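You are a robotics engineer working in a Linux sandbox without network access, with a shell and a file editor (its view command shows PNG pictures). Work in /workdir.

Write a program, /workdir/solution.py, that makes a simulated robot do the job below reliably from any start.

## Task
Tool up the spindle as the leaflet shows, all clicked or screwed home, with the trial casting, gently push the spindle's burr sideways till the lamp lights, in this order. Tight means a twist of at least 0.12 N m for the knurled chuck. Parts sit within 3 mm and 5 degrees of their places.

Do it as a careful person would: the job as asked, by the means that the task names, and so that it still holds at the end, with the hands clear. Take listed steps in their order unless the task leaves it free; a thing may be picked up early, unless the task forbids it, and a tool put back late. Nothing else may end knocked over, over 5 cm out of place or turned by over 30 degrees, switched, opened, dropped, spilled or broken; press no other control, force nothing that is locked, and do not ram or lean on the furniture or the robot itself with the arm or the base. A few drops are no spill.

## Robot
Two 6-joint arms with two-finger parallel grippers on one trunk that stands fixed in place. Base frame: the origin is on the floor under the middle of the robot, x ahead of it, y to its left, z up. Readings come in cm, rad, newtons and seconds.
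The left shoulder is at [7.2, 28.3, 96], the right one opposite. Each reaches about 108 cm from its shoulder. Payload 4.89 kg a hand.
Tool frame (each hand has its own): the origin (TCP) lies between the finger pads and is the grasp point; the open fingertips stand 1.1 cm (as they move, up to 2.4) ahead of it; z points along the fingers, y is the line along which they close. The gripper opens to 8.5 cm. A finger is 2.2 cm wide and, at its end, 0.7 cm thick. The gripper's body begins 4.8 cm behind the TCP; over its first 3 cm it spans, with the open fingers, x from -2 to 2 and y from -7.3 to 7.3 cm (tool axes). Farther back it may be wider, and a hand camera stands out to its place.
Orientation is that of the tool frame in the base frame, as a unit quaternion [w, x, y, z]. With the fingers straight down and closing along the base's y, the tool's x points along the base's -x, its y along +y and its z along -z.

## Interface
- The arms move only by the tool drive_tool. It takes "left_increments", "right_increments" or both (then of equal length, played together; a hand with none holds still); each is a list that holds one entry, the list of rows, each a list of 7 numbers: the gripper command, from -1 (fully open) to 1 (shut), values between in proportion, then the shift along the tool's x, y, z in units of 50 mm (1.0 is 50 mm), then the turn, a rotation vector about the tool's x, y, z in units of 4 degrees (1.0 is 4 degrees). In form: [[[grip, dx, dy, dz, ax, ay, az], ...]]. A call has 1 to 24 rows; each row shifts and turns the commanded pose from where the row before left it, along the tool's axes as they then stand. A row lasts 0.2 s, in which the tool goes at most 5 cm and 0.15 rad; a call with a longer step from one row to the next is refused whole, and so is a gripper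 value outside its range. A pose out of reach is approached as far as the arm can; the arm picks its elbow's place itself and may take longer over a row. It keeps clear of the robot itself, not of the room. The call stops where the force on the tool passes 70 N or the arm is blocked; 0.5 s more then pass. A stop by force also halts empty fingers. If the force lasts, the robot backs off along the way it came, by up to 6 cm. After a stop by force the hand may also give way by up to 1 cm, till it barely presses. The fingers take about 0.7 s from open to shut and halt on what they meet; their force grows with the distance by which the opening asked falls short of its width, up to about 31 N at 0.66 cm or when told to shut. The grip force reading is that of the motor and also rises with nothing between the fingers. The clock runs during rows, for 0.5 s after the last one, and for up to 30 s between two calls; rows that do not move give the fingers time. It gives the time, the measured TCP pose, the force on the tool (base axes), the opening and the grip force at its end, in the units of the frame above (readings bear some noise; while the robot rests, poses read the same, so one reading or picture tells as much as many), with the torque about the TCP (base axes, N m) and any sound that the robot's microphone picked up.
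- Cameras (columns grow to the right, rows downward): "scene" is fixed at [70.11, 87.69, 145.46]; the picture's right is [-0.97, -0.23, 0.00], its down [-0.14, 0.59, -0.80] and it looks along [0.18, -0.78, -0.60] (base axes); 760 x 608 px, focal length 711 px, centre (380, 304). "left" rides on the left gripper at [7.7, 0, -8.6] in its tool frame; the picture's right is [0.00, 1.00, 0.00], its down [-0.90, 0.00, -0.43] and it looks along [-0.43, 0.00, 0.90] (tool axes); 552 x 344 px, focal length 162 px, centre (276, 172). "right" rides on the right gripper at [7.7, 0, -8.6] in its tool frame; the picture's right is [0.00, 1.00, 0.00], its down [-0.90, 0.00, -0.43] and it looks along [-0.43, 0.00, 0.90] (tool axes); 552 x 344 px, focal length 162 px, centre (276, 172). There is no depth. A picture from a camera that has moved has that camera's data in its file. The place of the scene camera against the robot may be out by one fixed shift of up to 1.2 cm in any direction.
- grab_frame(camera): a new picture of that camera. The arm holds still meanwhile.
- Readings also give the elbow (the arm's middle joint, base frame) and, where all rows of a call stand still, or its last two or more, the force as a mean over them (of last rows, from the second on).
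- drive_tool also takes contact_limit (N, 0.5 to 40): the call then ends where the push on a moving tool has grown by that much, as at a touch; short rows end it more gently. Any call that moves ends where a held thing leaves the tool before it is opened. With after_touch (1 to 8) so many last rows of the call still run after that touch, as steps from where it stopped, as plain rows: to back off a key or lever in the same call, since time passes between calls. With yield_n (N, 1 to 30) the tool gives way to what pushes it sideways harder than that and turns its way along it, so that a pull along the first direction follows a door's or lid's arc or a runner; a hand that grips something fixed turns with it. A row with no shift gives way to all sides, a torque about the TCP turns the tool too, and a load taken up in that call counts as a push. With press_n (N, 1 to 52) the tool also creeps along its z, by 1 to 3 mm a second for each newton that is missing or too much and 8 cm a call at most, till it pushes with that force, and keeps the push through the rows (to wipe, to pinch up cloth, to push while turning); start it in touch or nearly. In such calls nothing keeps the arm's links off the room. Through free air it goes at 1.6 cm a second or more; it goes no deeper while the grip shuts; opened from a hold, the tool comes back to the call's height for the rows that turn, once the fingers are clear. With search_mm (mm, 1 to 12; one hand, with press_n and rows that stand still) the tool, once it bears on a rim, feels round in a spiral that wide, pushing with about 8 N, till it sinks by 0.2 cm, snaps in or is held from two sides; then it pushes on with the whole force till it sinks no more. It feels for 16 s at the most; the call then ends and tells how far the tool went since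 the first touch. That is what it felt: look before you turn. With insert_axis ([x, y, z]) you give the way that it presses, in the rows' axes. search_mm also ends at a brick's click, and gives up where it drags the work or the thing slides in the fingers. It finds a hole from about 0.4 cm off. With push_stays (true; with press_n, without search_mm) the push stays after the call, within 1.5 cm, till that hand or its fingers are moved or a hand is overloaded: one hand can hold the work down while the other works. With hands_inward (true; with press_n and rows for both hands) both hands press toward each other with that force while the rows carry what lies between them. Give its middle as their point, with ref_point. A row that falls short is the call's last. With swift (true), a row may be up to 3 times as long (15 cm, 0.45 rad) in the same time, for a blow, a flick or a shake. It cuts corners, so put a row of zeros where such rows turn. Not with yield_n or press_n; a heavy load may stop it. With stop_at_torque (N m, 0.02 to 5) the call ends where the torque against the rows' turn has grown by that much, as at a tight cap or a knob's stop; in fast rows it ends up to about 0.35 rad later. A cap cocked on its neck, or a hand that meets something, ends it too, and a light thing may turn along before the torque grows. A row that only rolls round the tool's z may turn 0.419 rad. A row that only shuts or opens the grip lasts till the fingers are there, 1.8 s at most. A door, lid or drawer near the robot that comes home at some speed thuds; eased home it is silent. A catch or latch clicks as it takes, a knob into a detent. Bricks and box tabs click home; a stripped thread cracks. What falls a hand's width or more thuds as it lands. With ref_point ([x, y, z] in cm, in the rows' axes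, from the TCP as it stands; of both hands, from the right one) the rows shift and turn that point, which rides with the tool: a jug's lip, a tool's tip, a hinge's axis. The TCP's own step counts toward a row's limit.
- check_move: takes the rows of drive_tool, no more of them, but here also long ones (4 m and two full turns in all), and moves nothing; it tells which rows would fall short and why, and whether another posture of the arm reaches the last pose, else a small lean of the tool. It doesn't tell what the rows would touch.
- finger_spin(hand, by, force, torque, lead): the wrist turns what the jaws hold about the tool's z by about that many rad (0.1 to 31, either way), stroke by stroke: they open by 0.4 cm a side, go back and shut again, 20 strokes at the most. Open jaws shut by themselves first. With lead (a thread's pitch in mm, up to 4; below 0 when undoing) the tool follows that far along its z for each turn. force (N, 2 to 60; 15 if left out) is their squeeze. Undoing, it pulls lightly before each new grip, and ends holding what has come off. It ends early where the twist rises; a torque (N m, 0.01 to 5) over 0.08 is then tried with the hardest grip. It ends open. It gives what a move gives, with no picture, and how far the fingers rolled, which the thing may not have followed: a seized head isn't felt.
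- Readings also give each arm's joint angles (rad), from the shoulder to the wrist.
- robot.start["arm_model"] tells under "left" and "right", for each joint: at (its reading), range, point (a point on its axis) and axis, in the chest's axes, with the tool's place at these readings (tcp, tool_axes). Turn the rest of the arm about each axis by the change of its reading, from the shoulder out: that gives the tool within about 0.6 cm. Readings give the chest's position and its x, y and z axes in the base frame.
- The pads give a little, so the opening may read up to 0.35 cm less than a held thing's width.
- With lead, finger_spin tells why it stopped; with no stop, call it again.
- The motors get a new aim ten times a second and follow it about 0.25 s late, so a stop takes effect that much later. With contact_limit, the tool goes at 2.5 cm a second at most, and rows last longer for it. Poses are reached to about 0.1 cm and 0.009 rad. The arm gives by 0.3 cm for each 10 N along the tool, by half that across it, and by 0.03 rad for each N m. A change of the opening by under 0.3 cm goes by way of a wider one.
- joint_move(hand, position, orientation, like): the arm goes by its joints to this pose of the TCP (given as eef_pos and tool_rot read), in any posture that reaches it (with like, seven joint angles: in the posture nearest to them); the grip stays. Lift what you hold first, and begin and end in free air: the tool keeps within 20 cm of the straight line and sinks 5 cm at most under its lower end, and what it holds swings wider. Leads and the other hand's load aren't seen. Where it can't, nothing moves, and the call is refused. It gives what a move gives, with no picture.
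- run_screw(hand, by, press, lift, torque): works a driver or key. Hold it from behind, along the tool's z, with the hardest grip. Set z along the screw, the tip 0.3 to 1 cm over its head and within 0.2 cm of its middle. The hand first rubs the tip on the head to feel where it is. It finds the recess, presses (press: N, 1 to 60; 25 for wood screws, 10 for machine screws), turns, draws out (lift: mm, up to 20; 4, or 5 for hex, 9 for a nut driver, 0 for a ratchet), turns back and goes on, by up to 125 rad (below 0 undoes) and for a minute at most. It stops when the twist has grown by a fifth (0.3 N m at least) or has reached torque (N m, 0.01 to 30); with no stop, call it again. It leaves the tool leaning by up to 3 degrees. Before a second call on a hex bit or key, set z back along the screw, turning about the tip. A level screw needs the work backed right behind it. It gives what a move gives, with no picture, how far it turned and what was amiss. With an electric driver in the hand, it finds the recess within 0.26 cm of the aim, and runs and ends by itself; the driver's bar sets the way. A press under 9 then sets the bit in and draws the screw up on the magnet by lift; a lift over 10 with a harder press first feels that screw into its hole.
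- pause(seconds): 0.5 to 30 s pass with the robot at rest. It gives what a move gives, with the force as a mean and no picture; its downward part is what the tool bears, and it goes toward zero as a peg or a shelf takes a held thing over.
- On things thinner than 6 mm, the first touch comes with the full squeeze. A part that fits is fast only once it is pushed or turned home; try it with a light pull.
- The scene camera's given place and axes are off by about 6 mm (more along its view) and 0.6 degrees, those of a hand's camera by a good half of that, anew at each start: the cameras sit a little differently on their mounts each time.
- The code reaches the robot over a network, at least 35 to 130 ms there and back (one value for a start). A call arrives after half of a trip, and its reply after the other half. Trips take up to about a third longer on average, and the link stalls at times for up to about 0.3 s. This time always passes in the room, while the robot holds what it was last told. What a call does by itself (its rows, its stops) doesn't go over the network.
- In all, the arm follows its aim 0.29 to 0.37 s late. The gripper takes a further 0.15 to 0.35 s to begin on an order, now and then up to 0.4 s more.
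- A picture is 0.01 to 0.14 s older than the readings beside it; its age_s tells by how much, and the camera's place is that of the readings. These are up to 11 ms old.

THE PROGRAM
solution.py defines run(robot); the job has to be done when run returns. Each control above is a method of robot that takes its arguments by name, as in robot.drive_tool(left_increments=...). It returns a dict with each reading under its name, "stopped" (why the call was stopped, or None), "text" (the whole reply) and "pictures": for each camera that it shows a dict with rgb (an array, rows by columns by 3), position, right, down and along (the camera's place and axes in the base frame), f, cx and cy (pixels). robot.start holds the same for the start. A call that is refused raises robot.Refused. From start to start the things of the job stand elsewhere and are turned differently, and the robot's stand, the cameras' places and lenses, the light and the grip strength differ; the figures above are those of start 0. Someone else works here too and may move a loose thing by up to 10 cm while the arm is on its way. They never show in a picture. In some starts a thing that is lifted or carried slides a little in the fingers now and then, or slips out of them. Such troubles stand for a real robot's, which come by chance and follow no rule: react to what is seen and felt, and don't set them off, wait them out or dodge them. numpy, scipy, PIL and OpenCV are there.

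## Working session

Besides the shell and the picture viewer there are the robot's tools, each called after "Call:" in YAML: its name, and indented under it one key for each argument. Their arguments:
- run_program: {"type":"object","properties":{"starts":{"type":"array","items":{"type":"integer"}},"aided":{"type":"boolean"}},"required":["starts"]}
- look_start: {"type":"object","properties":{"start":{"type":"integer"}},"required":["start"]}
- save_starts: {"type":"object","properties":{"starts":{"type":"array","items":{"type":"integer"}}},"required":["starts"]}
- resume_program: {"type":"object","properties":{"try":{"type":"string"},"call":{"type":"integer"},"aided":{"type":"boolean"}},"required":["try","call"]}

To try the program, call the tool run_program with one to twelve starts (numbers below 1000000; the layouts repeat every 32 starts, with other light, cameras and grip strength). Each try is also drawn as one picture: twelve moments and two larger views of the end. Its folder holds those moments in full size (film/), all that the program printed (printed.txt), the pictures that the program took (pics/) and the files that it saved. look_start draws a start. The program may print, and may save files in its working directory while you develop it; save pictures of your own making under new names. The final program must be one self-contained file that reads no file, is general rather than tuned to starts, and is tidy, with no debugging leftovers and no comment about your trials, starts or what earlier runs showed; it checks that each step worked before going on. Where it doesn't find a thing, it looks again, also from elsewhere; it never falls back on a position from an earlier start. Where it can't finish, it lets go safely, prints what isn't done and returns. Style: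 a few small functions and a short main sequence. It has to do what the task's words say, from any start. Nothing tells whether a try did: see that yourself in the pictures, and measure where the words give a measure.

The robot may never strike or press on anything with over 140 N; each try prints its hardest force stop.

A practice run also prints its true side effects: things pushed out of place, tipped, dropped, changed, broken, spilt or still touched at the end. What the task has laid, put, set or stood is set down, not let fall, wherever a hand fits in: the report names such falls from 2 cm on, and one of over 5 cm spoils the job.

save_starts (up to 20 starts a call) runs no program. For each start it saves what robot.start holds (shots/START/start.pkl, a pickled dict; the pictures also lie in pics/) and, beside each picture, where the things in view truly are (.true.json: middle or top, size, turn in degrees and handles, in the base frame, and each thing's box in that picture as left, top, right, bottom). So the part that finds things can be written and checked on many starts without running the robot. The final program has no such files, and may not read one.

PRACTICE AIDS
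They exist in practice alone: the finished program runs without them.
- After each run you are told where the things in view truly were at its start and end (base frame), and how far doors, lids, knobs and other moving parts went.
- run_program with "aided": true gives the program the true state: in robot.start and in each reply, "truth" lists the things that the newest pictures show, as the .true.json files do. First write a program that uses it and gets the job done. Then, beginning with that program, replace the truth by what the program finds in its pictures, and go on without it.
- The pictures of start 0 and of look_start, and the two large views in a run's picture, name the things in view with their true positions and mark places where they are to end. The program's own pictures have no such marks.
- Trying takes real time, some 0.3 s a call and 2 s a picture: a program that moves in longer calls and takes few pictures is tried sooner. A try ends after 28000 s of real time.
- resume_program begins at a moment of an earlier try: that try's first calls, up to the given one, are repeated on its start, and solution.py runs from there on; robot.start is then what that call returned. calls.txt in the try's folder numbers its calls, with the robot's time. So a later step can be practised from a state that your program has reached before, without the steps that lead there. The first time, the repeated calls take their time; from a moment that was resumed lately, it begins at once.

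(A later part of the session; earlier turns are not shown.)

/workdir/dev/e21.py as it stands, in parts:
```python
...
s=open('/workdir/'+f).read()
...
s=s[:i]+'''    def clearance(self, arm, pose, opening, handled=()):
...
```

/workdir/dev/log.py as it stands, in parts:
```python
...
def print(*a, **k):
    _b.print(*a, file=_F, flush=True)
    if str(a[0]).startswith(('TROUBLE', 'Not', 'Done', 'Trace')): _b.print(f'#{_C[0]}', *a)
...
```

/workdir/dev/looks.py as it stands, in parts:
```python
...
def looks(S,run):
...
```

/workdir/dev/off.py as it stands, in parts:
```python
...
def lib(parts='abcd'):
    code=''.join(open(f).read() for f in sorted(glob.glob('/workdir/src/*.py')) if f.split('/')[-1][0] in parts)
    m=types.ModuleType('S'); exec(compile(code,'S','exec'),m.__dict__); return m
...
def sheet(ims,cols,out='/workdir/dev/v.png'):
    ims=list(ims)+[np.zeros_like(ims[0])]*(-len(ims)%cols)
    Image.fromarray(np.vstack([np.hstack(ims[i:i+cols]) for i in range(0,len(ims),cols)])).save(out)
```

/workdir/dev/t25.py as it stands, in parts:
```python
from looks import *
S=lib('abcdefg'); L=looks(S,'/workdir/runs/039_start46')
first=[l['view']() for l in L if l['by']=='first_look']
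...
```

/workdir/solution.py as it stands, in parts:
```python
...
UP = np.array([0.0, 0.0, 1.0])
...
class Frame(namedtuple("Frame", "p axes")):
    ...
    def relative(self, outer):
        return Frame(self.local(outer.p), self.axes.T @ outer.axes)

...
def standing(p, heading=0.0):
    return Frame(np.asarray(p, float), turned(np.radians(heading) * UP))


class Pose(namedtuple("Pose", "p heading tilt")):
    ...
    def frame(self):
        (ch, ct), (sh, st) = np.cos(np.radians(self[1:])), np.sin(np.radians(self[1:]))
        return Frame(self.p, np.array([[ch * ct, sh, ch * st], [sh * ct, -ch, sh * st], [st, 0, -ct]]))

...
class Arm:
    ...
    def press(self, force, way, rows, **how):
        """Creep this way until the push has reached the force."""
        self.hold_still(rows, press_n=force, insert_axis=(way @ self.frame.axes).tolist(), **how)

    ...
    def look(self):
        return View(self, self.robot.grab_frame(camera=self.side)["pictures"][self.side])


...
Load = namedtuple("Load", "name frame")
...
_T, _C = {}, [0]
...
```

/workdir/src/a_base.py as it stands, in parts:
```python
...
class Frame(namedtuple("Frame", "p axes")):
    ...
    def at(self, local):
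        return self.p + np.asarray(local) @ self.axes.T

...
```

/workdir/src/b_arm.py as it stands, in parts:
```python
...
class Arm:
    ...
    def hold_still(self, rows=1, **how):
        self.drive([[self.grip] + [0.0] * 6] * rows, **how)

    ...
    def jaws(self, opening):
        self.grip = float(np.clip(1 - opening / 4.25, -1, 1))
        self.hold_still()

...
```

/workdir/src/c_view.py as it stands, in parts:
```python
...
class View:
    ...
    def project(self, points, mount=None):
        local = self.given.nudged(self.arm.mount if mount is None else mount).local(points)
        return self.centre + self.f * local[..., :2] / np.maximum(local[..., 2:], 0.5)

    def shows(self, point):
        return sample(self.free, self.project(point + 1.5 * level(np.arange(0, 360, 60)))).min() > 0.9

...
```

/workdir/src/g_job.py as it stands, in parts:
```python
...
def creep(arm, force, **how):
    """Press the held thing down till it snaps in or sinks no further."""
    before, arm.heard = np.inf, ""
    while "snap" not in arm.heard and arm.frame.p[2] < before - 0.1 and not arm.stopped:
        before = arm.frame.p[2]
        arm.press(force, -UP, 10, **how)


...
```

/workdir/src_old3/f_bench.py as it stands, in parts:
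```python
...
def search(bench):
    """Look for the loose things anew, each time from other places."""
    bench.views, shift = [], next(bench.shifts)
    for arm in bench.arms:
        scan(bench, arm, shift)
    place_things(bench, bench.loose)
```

```bash
cd /workdir && ls runs/039_start42 runs/039_start42/film | head -40; for r in runs/039_start*; do echo $r; grep "look: \[" $r/log.txt | cut -c1-330 | sed 's/, (.test spindle[^)]*)//g'; done | head -80
```

```text
runs/039_start42:
calls.txt
film
film.png
log.txt
looks.pkl
pics
printed.txt
solution.py

runs/039_start42/film:
00_0s.png
01_38s.png
02_64s.png
03_85s.png
04_109s.png
05_167s.png
06_208s.png
07_264s.png
08_329s.png
09_445s.png
10_578s.png
11_697s.png
runs/039_start24
  #123 look: [('rubber boot', [75.0, 8.0, 85.5], 0)] [0.0, 0.0]
  #153 look: [('rubber boot', [75.0, 8.0, 85.5], 0), ('clamp ring', [75.0, 8.0, 84.5], 0)] [0.0, 0.0]
  #182 look: [('rubber boot', [75.0, 8.0, 85.5], 0), ('clamp ring', [75.0, 8.0, 84.5], 0), ('knurled chuck', [75.0, 8.0, 94.1], 0)] [-0.0, -0.0]
  #193 look: [('rubber boot', [75.0, 8.0, 85.5], 0), ('clamp ring', [75.0, 8.0, 84.5], 0), ('knurled chuck', [75.0, 8.0, 93.5], 0)] [0.0, 0.0]
  #217 look: [('rubber boot', [75.0, 8.0, 85.5], 0), ('clamp ring', [75.0, 8.0, 84.5], 0), ('knurled chuck', [75.0, 8.0, 93.5], 0), ('round burr', [75.0, 8.0, 95.7], 0)] [-0.0, 0.0]
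runs/039_start29
  #88 look: [('rubber boot', [75.0, 8.0, 85.5], 0)] [0.0, 0.0]
  #118 look: [('rubber boot', [75.0, 8.0, 85.5], 0), ('clamp ring', [75.0, 8.0, 84.5], 0)] [0.0, 0.0]
  #147 look: [('rubber boot', [75.0, 8.0, 85.5], 0), ('clamp ring', [75.0, 8.0, 84.5], 0), ('knurled chuck', [75.0, 8.0, 94.1], 0)] [-0.0, -0.0]
  #157 look: [('rubber boot', [75.0, 8.0, 85.5], 0), ('clamp ring', [75.0, 8.0, 84.5], 0), ('knurled chuck', [75.0, 8.0, 93.5], 0)] [0.0, -0.0]
  #180 look: [('rubber boot', [75.0, 8.0, 85.5], 0), ('clamp ring', [75.0, 8.0, 84.5], 0), ('knurled chuck', [75.0, 8.0, 93.5], 0), ('round burr', [75.0, 8.0, 95.7], 0)] [-0.0, -0.0]
runs/039_start42
  #89 look: [('rubber boot', [75.0, 18.0, 85.5], 0)] [0.0, 0.0]
  #141 look: [('rubber boot', [75.0, 18.0, 85.6], 0), ('clamp ring', [75.0, 18.0, 84.5], 0)] [-0.0, 0.0]
  #172 look: [('rubber boot', [75.0, 18.0, 85.6], 0), ('clamp ring', [75.0, 18.0, 84.5], 0), ('knurled chuck', [75.0, 18.0, 94.1], 0)] [-0.0, 0.0]
  #183 look: [('rubber boot', [75.0, 18.0, 85.6], 0), ('clamp ring', [75.0, 18.0, 84.5], 0), ('knurled chuck', [75.0, 18.0, 93.5], 0)] [0.0, -0.0]
  #205 look: [('rubber boot', [75.0, 18.0, 85.6], 0), ('clamp ring', [75.0, 18.0, 84.5], 0), ('knurled chuck', [75.0, 18.0, 93.5], 0), ('round burr', [75.0, 18.0, 95.7], 0)] [0.0, 0.0]
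runs/039_start46
  #90 look: [('rubber boot', [80.0, 3.0, 85.5], 0)] [0.0, 0.0]
  #120 look: [('rubber boot', [80.0, 3.0, 85.5], 0), ('clamp ring', [80.0, 3.0, 84.5], 0)] [0.0, 0.0]
  #190 look: [('rubber boot', [80.0, 3.0, 85.5], 0), ('clamp ring', [80.0, 3.0, 84.5], 0), ('knurled chuck', [80.0, 3.0, 94.1], 0)] [0.0]
  #201 look: [('rubber boot', [80.0, 3.0, 85.5], 0), ('clamp ring', [80.0, 3.0, 84.5], 0), ('knurled chuck', [80.0, 3.0, 93.5], 0)] [0.0]
  #396 look: [('rubber boot', [80.0, 3.0, 85.5], 0), ('clamp ring', [80.0, 3.0, 84.5], 0), ('knurled chuck', [80.0, 3.0, 93.5], 0), ('round burr', [80.0, 3.0, 95.7], 0)] [-0.0]
runs/039_start49
  #90 look: [('rubber boot', [75.0, 8.0, 85.5], 0)] [0.0, 0.0]
  #118 look: [('rubber boot', [75.0, 8.0, 85.5], 0), ('clamp ring', [75.0, 8.0, 84.5], 0)] [0.0, 0.0]
  #147 look: [('rubber boot', [75.0, 8.0, 85.5], 0), ('clamp ring', [75.0, 8.0, 84.5], 0), ('knurled chuck', [75.0, 8.0, 94.1], 0)] [0.0, -0.0]
  #158 look: [('rubber boot', [75.0, 8.0, 85.5], 0), ('clamp ring', [75.0, 8.0, 84.5], 0), ('knurled chuck', [75.0, 8.0, 93.5], 0)] [-0.0]
  #182 look: [('rubber boot', [75.0, 8.0, 85.5], 0), ('clamp ring', [75.0, 8.0, 84.5], 0), ('knurled chuck', [75.0, 8.0, 93.5], 0), ('round burr', [75.0, 8.0, 95.7], 0)] [-0.0]
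runs/039_start83
  #123 look: [('rubber boot', [75.0, 13.0, 85.5], 0)] [0.0, 0.0]
  #152 look: [('rubber boot', [75.0, 13.0, 85.5], 0), ('clamp ring', [75.0, 13.0, 84.5], 0)] [0.0, 0.0]
  #183 look: [('rubber boot', [75.0, 13.0, 85.5], 0), ('clamp ring', [75.0, 13.0, 84.5], 0), ('knurled chuck', [75.0, 13.0, 94.1], 0)] [0.0, 0.0]
  #195 look: [('rubber boot', [75.0, 13.0, 85.5], 0), ('clamp ring', [75.0, 13.0, 84.5], 0), ('knurled chuck', [75.0, 13.0, 93.5], 0)] [0.0, -0.0]
  #219 look: [('rubber boot', [75.0, 13.0, 85.5], 0), ('clamp ring', [75.0, 13.0, 84.5], 0), ('knurled chuck', [75.0, 13.0, 93.5], 0), ('round burr', [75.0, 13.0, 95.7], 0)] [0.0, 0.0]
runs/039_start86
  #87 look: [('rubber boot', [75.0, -2.0, 85.5], 0)] [0.0, 0.0]
  #150 look: [('rubber boot', [75.0, -2.0, 85.5], 0), ('clamp ring', [75.0, -2.0, 84.5], 0)] [0.0]
  #179 look: [('rubber boot', [75.0, -2.0, 85.5], 0), ('clamp ring', [75.0, -2.0, 84.5], 0), ('knurled chuck', [75.0, -2.0, 94.1], 0)] [-0.0]
  #189 look: [('rubber boot', [75.0, -2.0, 85.5], 0), ('clamp ring', [75.0, -2.0, 84.5], 0), ('knurled chuck', [75.0, -2.0, 93.5], 0)] [0.0]
  #213 look: [('rubber boot', [75.0, -2.0, 85.5], 0), ('clamp ring', [75.0, -2.0, 84.5], 0), ('knurled chuck', [75.0, -2.0, 93.5], 0), ('round burr', [75.0, -2.0, 95.7], 0)] [-0.0]
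runs/039_start87
  #89 look: [('rubber boot', [75.0, 13.0, 85.5], 0)] [0.0, 0.0]
  #116 look: [('rubber boot', [75.0, 13.0, 85.5], 0), ('clamp ring', [75.0, 13.0, 84.5], 0)] [0.0, 0.0]
  #145 look: [('rubber boot', [75.0, 13.0, 85.5], 0), ('clamp ring', [75.0, 13.0, 84.5], 0), ('knurled chuck', [75.0, 13.0, 94.1], 0)] [-0.0, 0.0]
  #156 look: [('rubber boot', [75.0, 13.0, 85.5], 0), ('clamp ring', [75.0, 13.0, 84.5], 0), ('knurled chuck', [75.0, 13.0, 93.5], 0)] [-0.0, 0.0]
  #178 look: [('rubber boot', [75.0, 13.0, 85.5], 0), ('clamp ring', [75.0, 13.0, 84.5], 0), ('knurled chuck', [75.0, 13.0, 93.5], 0), ('round burr', [75.0, 13.0, 95.7], 0)] [0.0, -0.0]
runs/039_start90
  #88 look: [('rubber boot', [80.0, 8.0, 85.5], 0)] [0.0, 0.0]
  #159 look: [('rubber boot', [80.0, 8.0, 85.5], 0), ('clamp ring', [80.0, 8.0, 84.5], 0)] [0.0, 0.0]
  #187 look: [('rubber boot', [80.0, 8.0, 85.5], 0), ('clamp ring', [80.0, 8.0, 84.5], 0), ('knurled chuck', [80.0, 8.0, 94.1], 0)] [0.0, -0.0]
  #198 look: [('rubber boot', [80.0, 8.0, 85.5], 0), ('clamp ring', [80.0, 8.0, 84.5], 0), ('knurled chuck', [80.0, 8.0, 93.5], 0)] [-0.0, 0.0]
  #221 look: [('rubber boot', [80.0, 8.0, 85.5], 0), ('clamp ring', [80.0, 8.0, 84.5], 0), ('knurled chuck', [80.0, 8.0, 93.5], 0), ('round burr', [80.0, 8.0, 95.7], 0)] [-0.0, -0.0]
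runs/039_start92
  #91 look: [('rubber boot', [80.0, 13.0, 85.5], 0)] [0.0, 0.0]
  #121 look: [('rubber boot', [80.0, 13.0, 85.5], 0), ('clamp ring', [80.0, 13.0, 84.5], 0)] [0.0, 0.0]
  #151 look: [('rubber boot', [80.0, 13.0, 85.5], 0), ('clamp ring', [80.0, 13.0, 84.5], 0), ('knurled chuck', [80.0, 13.0, 94.1], 0)] [0.0, -0.0]
  #162 look: [('rubber boot', [80.0, 13.0, 85.5], 0), ('clamp ring', [80.0, 13.0, 84.5], 0), ('knurled chuck', [80.0, 13.0, 93.5], 0)] [-0.0, 0.0]
  #185 look: [('rubber boot', [80.0, 13.0, 85.5], 0), ('clamp ring', [80.0, 13.0, 84.5], 0), ('knurled chuck', [80.0, 13.0, 93.5], 0), ('round burr', [80.0, 13.0, 95.7], 0)] [0.0, 0.0]
runs/039_start94
  #122 look: [('rubber boot', [75.0, -2.0, 85.5], 0)] [0.0, 0.0]
  #150 look: [('rubber boot', [75.0, -2.0, 85.5], 0), ('clamp ring', [75.0, -2.0, 84.5], 0)] [0.0, 0.0]
  #178 look: [('rubber boot', [75.0, -2.0, 85.5], 0), ('clamp ring', [75.0, -2.0, 84.5], 0), ('knurled chuck', [75.0, -2.0, 94.1], 0)] [0.0, 0.0]
  #188 look: [('rubber boot', [75.0, -2.0, 85.5], 0), ('clamp ring', [75.0, -2.0, 84.5], 0), ('knurled chuck', [75.0, -2.0, 93.5], 0)] [-0.0, -0.0]
  #213 look: [('rubber boot', [75.0, -2.0, 85.5], 0), ('clamp ring', [75.0, -2.0, 84.5], 0), ('knurled chuck', [75.0, -2.0, 93.5], 0), ('round burr', [75.0, -2.0, 95.7], 0)] [0.0, 0.0]
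runs/039_start95
  #90 look: [('rubber boot', [75.0, 8.0, 85.5], 0)] [0.0, 0.0]
  #119 look: [('rubber boot', [75.0, 8.0, 85.5], 0), ('clamp ring', [75.0, 8.0, 84.5], 0)] [0.0, 0.0]
  #150 look: [('rubber boot', [75.0, 8.0, 85.5], 0), ('clamp ring', [75.0, 8.0, 84.5], 0), ('knurled chuck', [75.0, 8.0, 94.1], 0)] [0.0, 0.0]
  #162 look: [('rubber boot', [75.0, 8.0, 85.5], 0), ('clamp ring', [75.0, 8.0, 84.5], 0), ('knurled chuck', [75.0, 8.0, 93.5], 0)] [0.0, -0.0]
  #185 look: [('rubber boot', [75.0, 8.0, 85.5], 0), ('clamp ring', [75.0, 8.0, 84.5], 0), ('knurled chuck', [75.0, 8.0, 93.5], 0), ('round burr', [75.0, 8.0, 95.7], 0)] [0.0, 0.0]
```

```bash
cd /workdir && cat > dev/stalls.py <<'EOF'
import sys,re,glob,numpy as np
for f in sorted(glob.glob('runs/0[2-9]*/log.txt')):
    name=None; seq=[]
    def flush():
        if name in sys.argv[1:] and seq and (len([s for s in seq if s[1]=='joint'])>2 or any(s[2]>4 for s in seq)):
            print(f.split('/')[1],name,' '.join(('|' if s[1]=='joint' else f"{s[3]:.2f}"+(f"({s[2]:.0f})" if s[2]>4 else '')+s[4]) for s in seq if s[1]=='joint' or s[3]<11.6 or s[4])[:300])
    n=0
    for l in open(f):
        if m:=re.match(r'#(\d+) grasp (\w+)',l): flush(); name=m[2]; seq=[]
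        elif (m:=re.search(r'#(\d+) t\S+ \w (joint|drive)\d+ (press=(\d+))?.*foot \[(.*?)\] ?(.*)',l)) and (m[2]=='joint' or m[4]):
            seq.append((m[1],m[2],float(m[4] or 0),float(m[5].split()[-1]),m[6].replace('heard: ','*')[:12].strip()))
    flush()
EOF
python dev/stalls.py boot ring; grep -c "grasp ring" runs/0[2-9]*/log.txt | awk -F: '{s+=$2} END {print s}'; cat dev/mk.py
```

```text
028_start2 boot | | 10.53 10.07 10.07 10.06(7) 9.95(10)*snap
028_start24 boot | | 10.83 10.82 10.32(7) 9.87(7)*snap
039_start42 ring | | 11.32 10.59 10.31 10.31 10.30(7) 10.30(10) 11.21*pop | | 10.84 9.92*snap
44
"mk.py RUN CALL SCRIPT: solution.py = src + log + bench state rebuilt from the run + script (defines go(bench))"
from looks import *
import base64,zlib
def state(run,call):
    S=lib('abcdefg'); L=looks(S,run)
    arms={s:[l for l in L if l['side']==s and l['call']<=call][-1] for s in('left','right')}
    V=[l['view']() for l in L[:4]]; area=S.bench_area(V); known={}
    for n in('spindle','casting','leaflet'): known[n]=S.spots(n,V,area,known)[0]
    known['spindle']=sp=S.Frame(*arms['left']['spindle']); known['block']=S.standing(sp.p+[11.5,-29,0],90)
    T={}
    for l in L:
        if l['call']<=call: T.update(l['truth'])
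    loose=[]
    for n in('boot','ring','chuck','burr','casting'):
        t=T[N[n]]; on=np.linalg.norm(np.array(t['centre'][:2])-sp.p[:2])<1
        known[n]=S.standing(sp.at(S.SEAT[n]*S.UP)) if on else S.standing([*t['centre'][:2],74],t['yaw'])
        if not on: loose.append(n)
    ls=lambda f:[np.asarray(x).tolist() for x in f]
    return dict(area=np.packbits(area).tobytes(),shape=area.shape,things={n:ls(f) for n,f in known.items()},loose=loose,
        arms={s:dict(mount=l['mount'].tolist(),colour=l['colour'].tolist(),spindle=ls(l['spindle'])) for s,l in arms.items()})
if __name__=='__main__':
    run,call,script=sys.argv[1],int(sys.argv[2]),sys.argv[3]
    st=state('/workdir/runs/'+run,call); s0=pickle.load(open('/workdir/shots/0/start.pkl','rb'))
    st['model']={s:{'point':np.asarray(s0['arm_model'][s]['point']).tolist()} for s in('left','right')}
    code=''.join(open(f).read() for f in sorted(glob.glob('/workdir/src/*.py')))+open('/workdir/dev/log.py').read()
    code+=f"\nimport base64,zlib\n_ST=_pk.loads(zlib.decompress(base64.b64decode({base64.b64encode(zlib.compress(pickle.dumps(st)))!r})))\n"+'''
def _run(robot):
    robot.start.setdefault('arm_model',_ST['model']); b=Bench(robot); F=lambda f:Frame(np.array(f[0]),np.array(f[1]))
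    b.area=np.unpackbits(np.frombuffer(_ST['area'],np.uint8))[:np.prod(_ST['shape'])].reshape(_ST['shape'])>0
    b.things={n:F(f) for n,f in _ST['things'].items()}; b.loose=_ST['loose']
    for a in b.arms:
        q=_ST['arms'][a.side]; a.mount,a.bench_colour,a.spindle=np.array(q['mount']),np.array(q['colour']),F(q['spindle'])
    _S[0]=b.things['spindle'].p; go(b)
'''+open('/workdir/dev/'+script).read()
    open('/workdir/solution.py','w').write(code); print(st['loose'],{n:np.round(f[0],1) for n,f in st['things'].items()})
```

View /workdir/runs/039_start42/film.png

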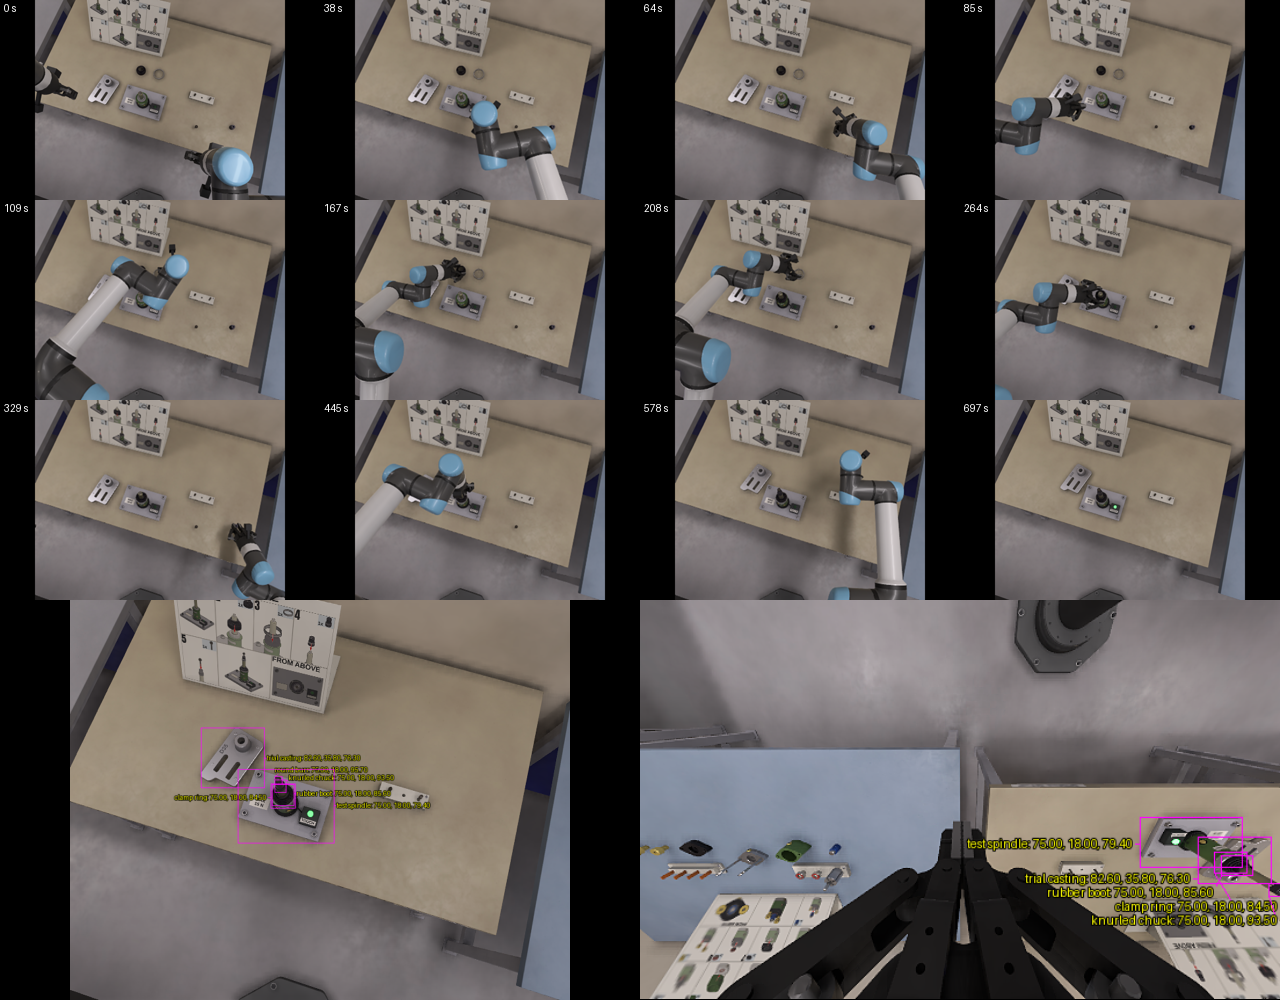

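```bash
cd /workdir && sed -n 100,124p runs/039_start42/calls.txt | cut -c1-200; cat dev/x6.py; ls dev
```

```text
100 217.2 s drive_tool
101 217.2 s grab_frame
102 223.1 s drive_tool
103 224.1 s drive_tool
104 225.8 s drive_tool
105 225.9 s grab_frame
106 226.9 s joint_move
107 227.8 s joint_move
108 230.6 s drive_tool
109 233.4 s drive_tool
110 236.1 s drive_tool
111 238.9 s drive_tool
112 241.6 s drive_tool
113 244.3 s drive_tool
114 247.1 s drive_tool
115 249.8 s drive_tool
116 252.6 s drive_tool
117 255.3 s drive_tool
118 258.1 s drive_tool
119 260.1 s drive_tool
120 262.1 s drive_tool
121 264.0 s drive_tool
122 266.0 s drive_tool
123 267.9 s drive_tool
124 269.8 s drive_tool
def go(bench):
    rng = np.random.default_rng(SEED); held = []
    for a in bench.arms: a.hold_still()
    look_around(bench)
    sp, bl = bench.things['spindle'].p, bench.things['block'].p
    todo = TARGETS(sp, bl)
    while todo:
        target, push = todo.pop(0)
        if not insist(bench, lambda b, n: held.append(pick(b, n)), NAME): print('Not recovered'); return
        arm = held[-1]; print('Done pick; next target', target, push)
        floor = bench.under(np.array(target))
        opts = []
        for h, dt in product(HEADINGS, (35, -35, 60, -60, 90, -90)):
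            p = holding(arm.load.frame, floor, h); p = p._replace(tilt=p.tilt + dt)
            f = p.frame.carry(arm.load.frame); low = min(f.at(s.points)[:, 2].min() for s in SOLIDS[NAME])
            p = p.shifted((floor - f.at(MIDDLE[NAME] * UP)) * [1, 1, 0] + (floor[2] + DROP - low) * UP)
            if abs(p.tilt) < 60 and bench.clearance(arm, p, arm.opening + 1.8) > 0.3 and bench.clearance(arm, p.shifted(5 * UP), 4) > 0.5: opts.append(p)
        p = next((opts[i] for i in rng.permutation(len(opts)) if bench.route(arm, arm.pose, opts[i])), None)
        if p is None:
            print('Not placeable'); set_down(bench, arm); continue
        try: bench.travel(arm, p)
        except Trouble as e:
            print('TROUBLE in test', e); empty_hands(bench); look_around(bench); todo.insert(0, (target, push)); continue
        let_go(arm); rise(arm, 16); arm.jaws(0); look_around(bench)
        if push is not None and NAME in bench.things:
            for tilt, turn, a in product((0, 25), (90, -90), bench.arms):
                poses = stroke(bench, NAME, push, turn, tilt, 0)
                if all(bench.clearance(a, q, 0, [NAME]) > 0.1 for q in poses[:4]):
                    bench.travel(a, poses[0]); a.jaws(0); a.settle(poses[1]); lower(a, poses[2])
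                    a.follow(line(a.pose, poses[-1], step=0.25), contact_limit=2.5); a.follow(line(a.pose, a.pose.shifted(-1.5 * level(push)))); rise(a, 16); break
            look_around(bench)
    print('Done last', insist(bench, put_on, NAME))
dig.py
e1.py
e10.py
e11.py
e12.py
e13.py
e14.py
e15.py
e16.py
e17.py
e18.py
e19.py
e2.py
e20.py
e21.py
e3.py
e4.py
e5.py
e6.py
e7.py
e8.py
e9.py
f0.txt
f1.txt
fake.py
lamps.py
lib0.py
log.py
looks.py
m0.png
m1.png
m2.png
m3.png
mk.py
mont.py
off.py
s1.py
s2.py
stalls.py
sub.py
t1.py
t10.py
t11.py
t12.py
t13.py
t14.py
t15.py
t16.py
t17.py
t18.py
t19.py
t2.py
t20.py
t21.py
t22.py
t23.py
t24.py
t25.py
t3.py
t4.py
t5.py
t6.py
t7.py
t8.py
t9.py
tab.py
util.py
v.png
x1.py
x2.py
x3.py
x4.py
x5.py
x6.py
x7.py
z.png
```

```bash
cd /workdir && cp solution.py dev/sol_039.py && cat > dev/x8.py <<'EOF'
def go(bench):
    arm = bench.arms[1]
    arm.load = Load('ring', arm.frame.relative(standing(arm.spindle.p + [0, -0.16, 10.3])))
    def truth():
        arm.look(); print('Done', {k: (_T[k]['centre'], _T[k].get('tilt')) for k in ('rubber boot', 'clamp ring') if k in _T}, arm.frame.p, arm.force, arm.heard)
    truth()
    arm.press(10, -UP, 6, search_mm=2); truth()
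    r = arm.robot.grab_frame(camera='scene'); print('Done', r['text'][:300], list(r))
EOF
cd dev && sed -i "s/t=T\[N\[n\]\]; on=/t=T[N[n]]; on=t['centre'][2]>80 and /" mk.py && python mk.py 039_start42 118 x8.py
```

```text
['chuck', 'burr', 'casting'] {'spindle': array([75., 18., 74.]), 'casting': array([74.8, 40. , 74. ]), 'leaflet': array([111.8,  38. ,  74. ]), 'block': array([ 86.5, -11. ,  74. ]), 'boot': array([75. , 18. , 83.9]), 'ring': array([75. , 18. , 83.9]), 'chuck': array([ 76. , -29.8,  74. ]), 'burr': array([ 70.4, -11.9,  74. ])}
```

Call:
resume_program:
  try: "039_start42"
  call: 118
  aided: true

```text
start 42: the program ran to its end; ended at 269 s after 4 calls; force stops 0; side effects: ts ring is still touched; picture: runs/040_start42/film.png
truly, at the start (base frame, cm): rubber boot middle [92.0, 24.8, 75.6], turned -168.0 degrees; clamp ring middle [92.9, 14.8, 74.5], turned -16.0 degrees; knurled chuck middle [76.0, -29.8, 75.6], turned 31.0 degrees; round burr middle [70.4, -11.9, 76.4], turned -145.0 degrees; trial casting middle [74.8, 40.0, 76.3], turned -13.0 degrees; test spindle middle [75.0, 18.0, 79.4], turned -90.0 degrees; test spindle nose middle [75.0, 18.0, 88.5], turned to 0.0 degrees (shut -4.0, open 4.0); test spindle gimbal middle [75.0, 18.0, 84.6], turned to 0.0 degrees (shut -4.0, open 4.0)
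truly, at the end (base frame, cm): rubber boot middle [75.0, 18.0, 85.5], turned -168.0 degrees; clamp ring middle [74.9, 18.1, 85.1], turned -20.0 degrees; knurled chuck middle [76.0, -29.8, 75.6], turned 31.0 degrees; round burr middle [70.4, -11.9, 76.4], turned -145.0 degrees; trial casting middle [74.8, 40.0, 76.3], turned -13.0 degrees; test spindle middle [75.0, 18.0, 79.4], turned -90.0 degrees; test spindle nose middle [75.0, 18.0, 88.5], turned to 0.0 degrees (shut -4.0, open 4.0); test spindle gimbal middle [75.0, 18.0, 84.6], turned to 0.0 degrees (shut -4.0, open 4.0); tapered burr middle [86.5, -7.0, 76.9], turned -90.0 degrees; barrel burr middle [86.5, -15.0, 76.8], turned -90.0 degrees; leaflet middle [112.1, 37.7, 87.3], turned -88.0 degrees
truly, parts that move: test spindle nose turns from -4 (shut) to 4 (open) degrees: 0 at the start, 0 to 0 on the way, 0 at the end; test spindle gimbal turns from -4 (shut) to 4 (open) degrees: 0 at the start, 0 to 0 on the way, 0 at the end
#1 Done {'rubber boot': ([75.0, 18.0, 85.5], 0), 'clamp ring': ([74.9, 18.1, 85.1], 12)} [74.71 18.45 86.89] [-0.8 -0.8  9.8] 
#3 Done {'rubber boot': ([75.0, 18.0, 85.5], 0), 'clamp ring': ([74.9, 18.1, 85.1], 12)} [74.78 18.4  86.87] [ 0.2 -0.9  1.6] 
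#3 Done taken ['stopped', 'text', 'taken', 'truth', 'pictures']
```

```bash
cd /workdir && cat runs/040_start42/log.txt | cut -c1-330; cat > dev/x8.py <<'EOF'
def go(bench):
    arm = bench.arms[1]
    arm.load = Load('ring', arm.frame.relative(standing(arm.spindle.p + [0, -0.16, 10.3])))
    def truth():
        arm.look(); print('Done', {k: (_T[k]['centre'], _T[k].get('tilt')) for k in ('rubber boot', 'clamp ring') if k in _T}, arm.frame.p, arm.force, arm.opening, arm.heard)
    arm.press(1, -UP, 4); truth()
    arm.jaws(arm.opening + 1.2); arm.hold_still(3); truth()
    arm.jaws(0); truth()
    for f in (4, 7, 10):
        if 'snap' not in arm.heard: creep(arm, f, yield_n=1.5); truth()
EOF
cd dev && python mk.py 039_start42 118 x8.py >/dev/null
```

```text
  #1 look: held ring true-spindle [-0.15  0.08 11.1 ] tilt 12 in tool [-0.99  0.02  1.54]
Done {'rubber boot': ([75.0, 18.0, 85.5], 0), 'clamp ring': ([74.9, 18.1, 85.1], 12)} [74.71 18.45 86.89] [-0.8 -0.8  9.8] 
  #2 t268.6 l drive6 press=10 searc=2 p[74.78 18.4  86.87] h-58 t45 F[ 0.2 -0.9  1.6] w5.78 foot [ 0.06 -0.19 10.28] the left tool went since the first touch: [0.04, -0.05, -0.02] / stopped in row 6 (left hand): it sank and bears again, or is held from two sides; the commanded pose is now the measured one
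  #3 look: held ring true-spindle [-0.1  0.1 11.1] tilt 12 in tool [-1.02  0.05  1.48]
Done {'rubber boot': ([75.0, 18.0, 85.5], 0), 'clamp ring': ([74.9, 18.1, 85.1], 12)} [74.78 18.4  86.87] [ 0.2 -0.9  1.6] 
Done taken ['stopped', 'text', 'taken', 'truth', 'pictures']
```

Call:
resume_program:
  try: "039_start42"
  call: 118
  aided: true

```text
start 42: the program ran to its end; ended at 272 s after 13 calls; force stops 0; side effects: ts ring is still touched; picture: runs/041_start42/film.png
truly, at the start (base frame, cm): rubber boot middle [92.0, 24.8, 75.6], turned -168.0 degrees; clamp ring middle [92.9, 14.8, 74.5], turned -16.0 degrees; knurled chuck middle [76.0, -29.8, 75.6], turned 31.0 degrees; round burr middle [70.4, -11.9, 76.4], turned -145.0 degrees; trial casting middle [74.8, 40.0, 76.3], turned -13.0 degrees; test spindle middle [75.0, 18.0, 79.4], turned -90.0 degrees; test spindle nose middle [75.0, 18.0, 88.5], turned to 0.0 degrees (shut -4.0, open 4.0); test spindle gimbal middle [75.0, 18.0, 84.6], turned to 0.0 degrees (shut -4.0, open 4.0)
truly, at the end (base frame, cm): rubber boot middle [75.0, 18.0, 85.5], turned -168.0 degrees; clamp ring middle [74.9, 18.1, 85.1], turned -20.0 degrees; knurled chuck middle [76.0, -29.8, 75.6], turned 31.0 degrees; round burr middle [70.4, -11.9, 76.4], turned -145.0 degrees; trial casting middle [74.8, 40.0, 76.3], turned -13.0 degrees; test spindle middle [75.0, 18.0, 79.4], turned -90.0 degrees; test spindle nose middle [75.0, 18.0, 88.5], turned to 0.0 degrees (shut -4.0, open 4.0); test spindle gimbal middle [75.0, 18.0, 84.6], turned to 0.0 degrees (shut -4.0, open 4.0); tapered burr middle [86.5, -7.0, 76.9], turned -90.0 degrees; barrel burr middle [86.5, -15.0, 76.8], turned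 -90.0 degrees; leaflet middle [112.1, 37.7, 87.3], turned -88.0 degrees
truly, parts that move: test spindle nose turns from -4 (shut) to 4 (open) degrees: 0 at the start, 0 to 0 on the way, 0 at the end; test spindle gimbal turns from -4 (shut) to 4 (open) degrees: 0 at the start, 0 to 0 on the way, 0 at the end
#2 Done {'rubber boot': ([75.0, 18.0, 85.5], 0), 'clamp ring': ([74.9, 18.1, 85.1], 12)} [74.72 18.44 86.9 ] [-0.4  0.4  0. ] 5.85 
#5 Done {'rubber boot': ([75.0, 18.0, 85.5], 0), 'clamp ring': ([74.9, 18.1, 85.1], 12)} [74.72 18.44 86.9 ] [-0.3  0.   0. ] 7.1 
#7 Done {'rubber boot': ([75.0, 18.0, 85.5], 0), 'clamp ring': ([74.9, 18.1, 85.1], 12)} [74.71 18.46 86.91] [0.6 0.3 0.3] 5.83 
#9 Done {'rubber boot': ([75.0, 18.0, 85.5], 0), 'clamp ring': ([74.9, 18.1, 85.1], 12)} [74.71 18.46 86.91] [-1.  -0.3  4. ] 5.83 
#11 Done {'rubber boot': ([75.0, 18.0, 85.5], 0), 'clamp ring': ([74.9, 18.1, 85.1], 12)} [74.7  18.46 86.9 ] [-1.1  0.3  5.3] 5.83 
#13 Done {'rubber boot': ([75.0, 18.0, 85.5], 0), 'clamp ring': ([74.9, 18.1, 85.1], 12)} [74.7  18.46 86.9 ] [-1.5 -1.1 10.7] 5.83
```

```bash
cd /workdir/dev && cat > t26.py <<'EOF'
from looks import *
S=lib('abcdefg'); L=looks(S,'/workdir/runs/039_start46'); ims=[]
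for l in L:
    if l['call']<340: continue
    v=l['view'](); P=v.arm.spindle.at([7.4,-0.8,3.6])
    if not v.shows(P): continue
    c=v.project(P).astype(int)
    im=cv2.resize(np.pad(v.raw,((60,60),(60,60),(0,0)))[c[1]+20:c[1]+100,c[0]+20:c[0]+100],None,fx=2.5,fy=2.5,interpolation=cv2.INTER_CUBIC)
    cv2.putText(im,str(l['call'])+l['by'][:6],(4,16),0,0.55,(255,255,0),2); ims.append(im)
sheet(ims,6)
EOF
python t26.py
```

```text
(no output)
```

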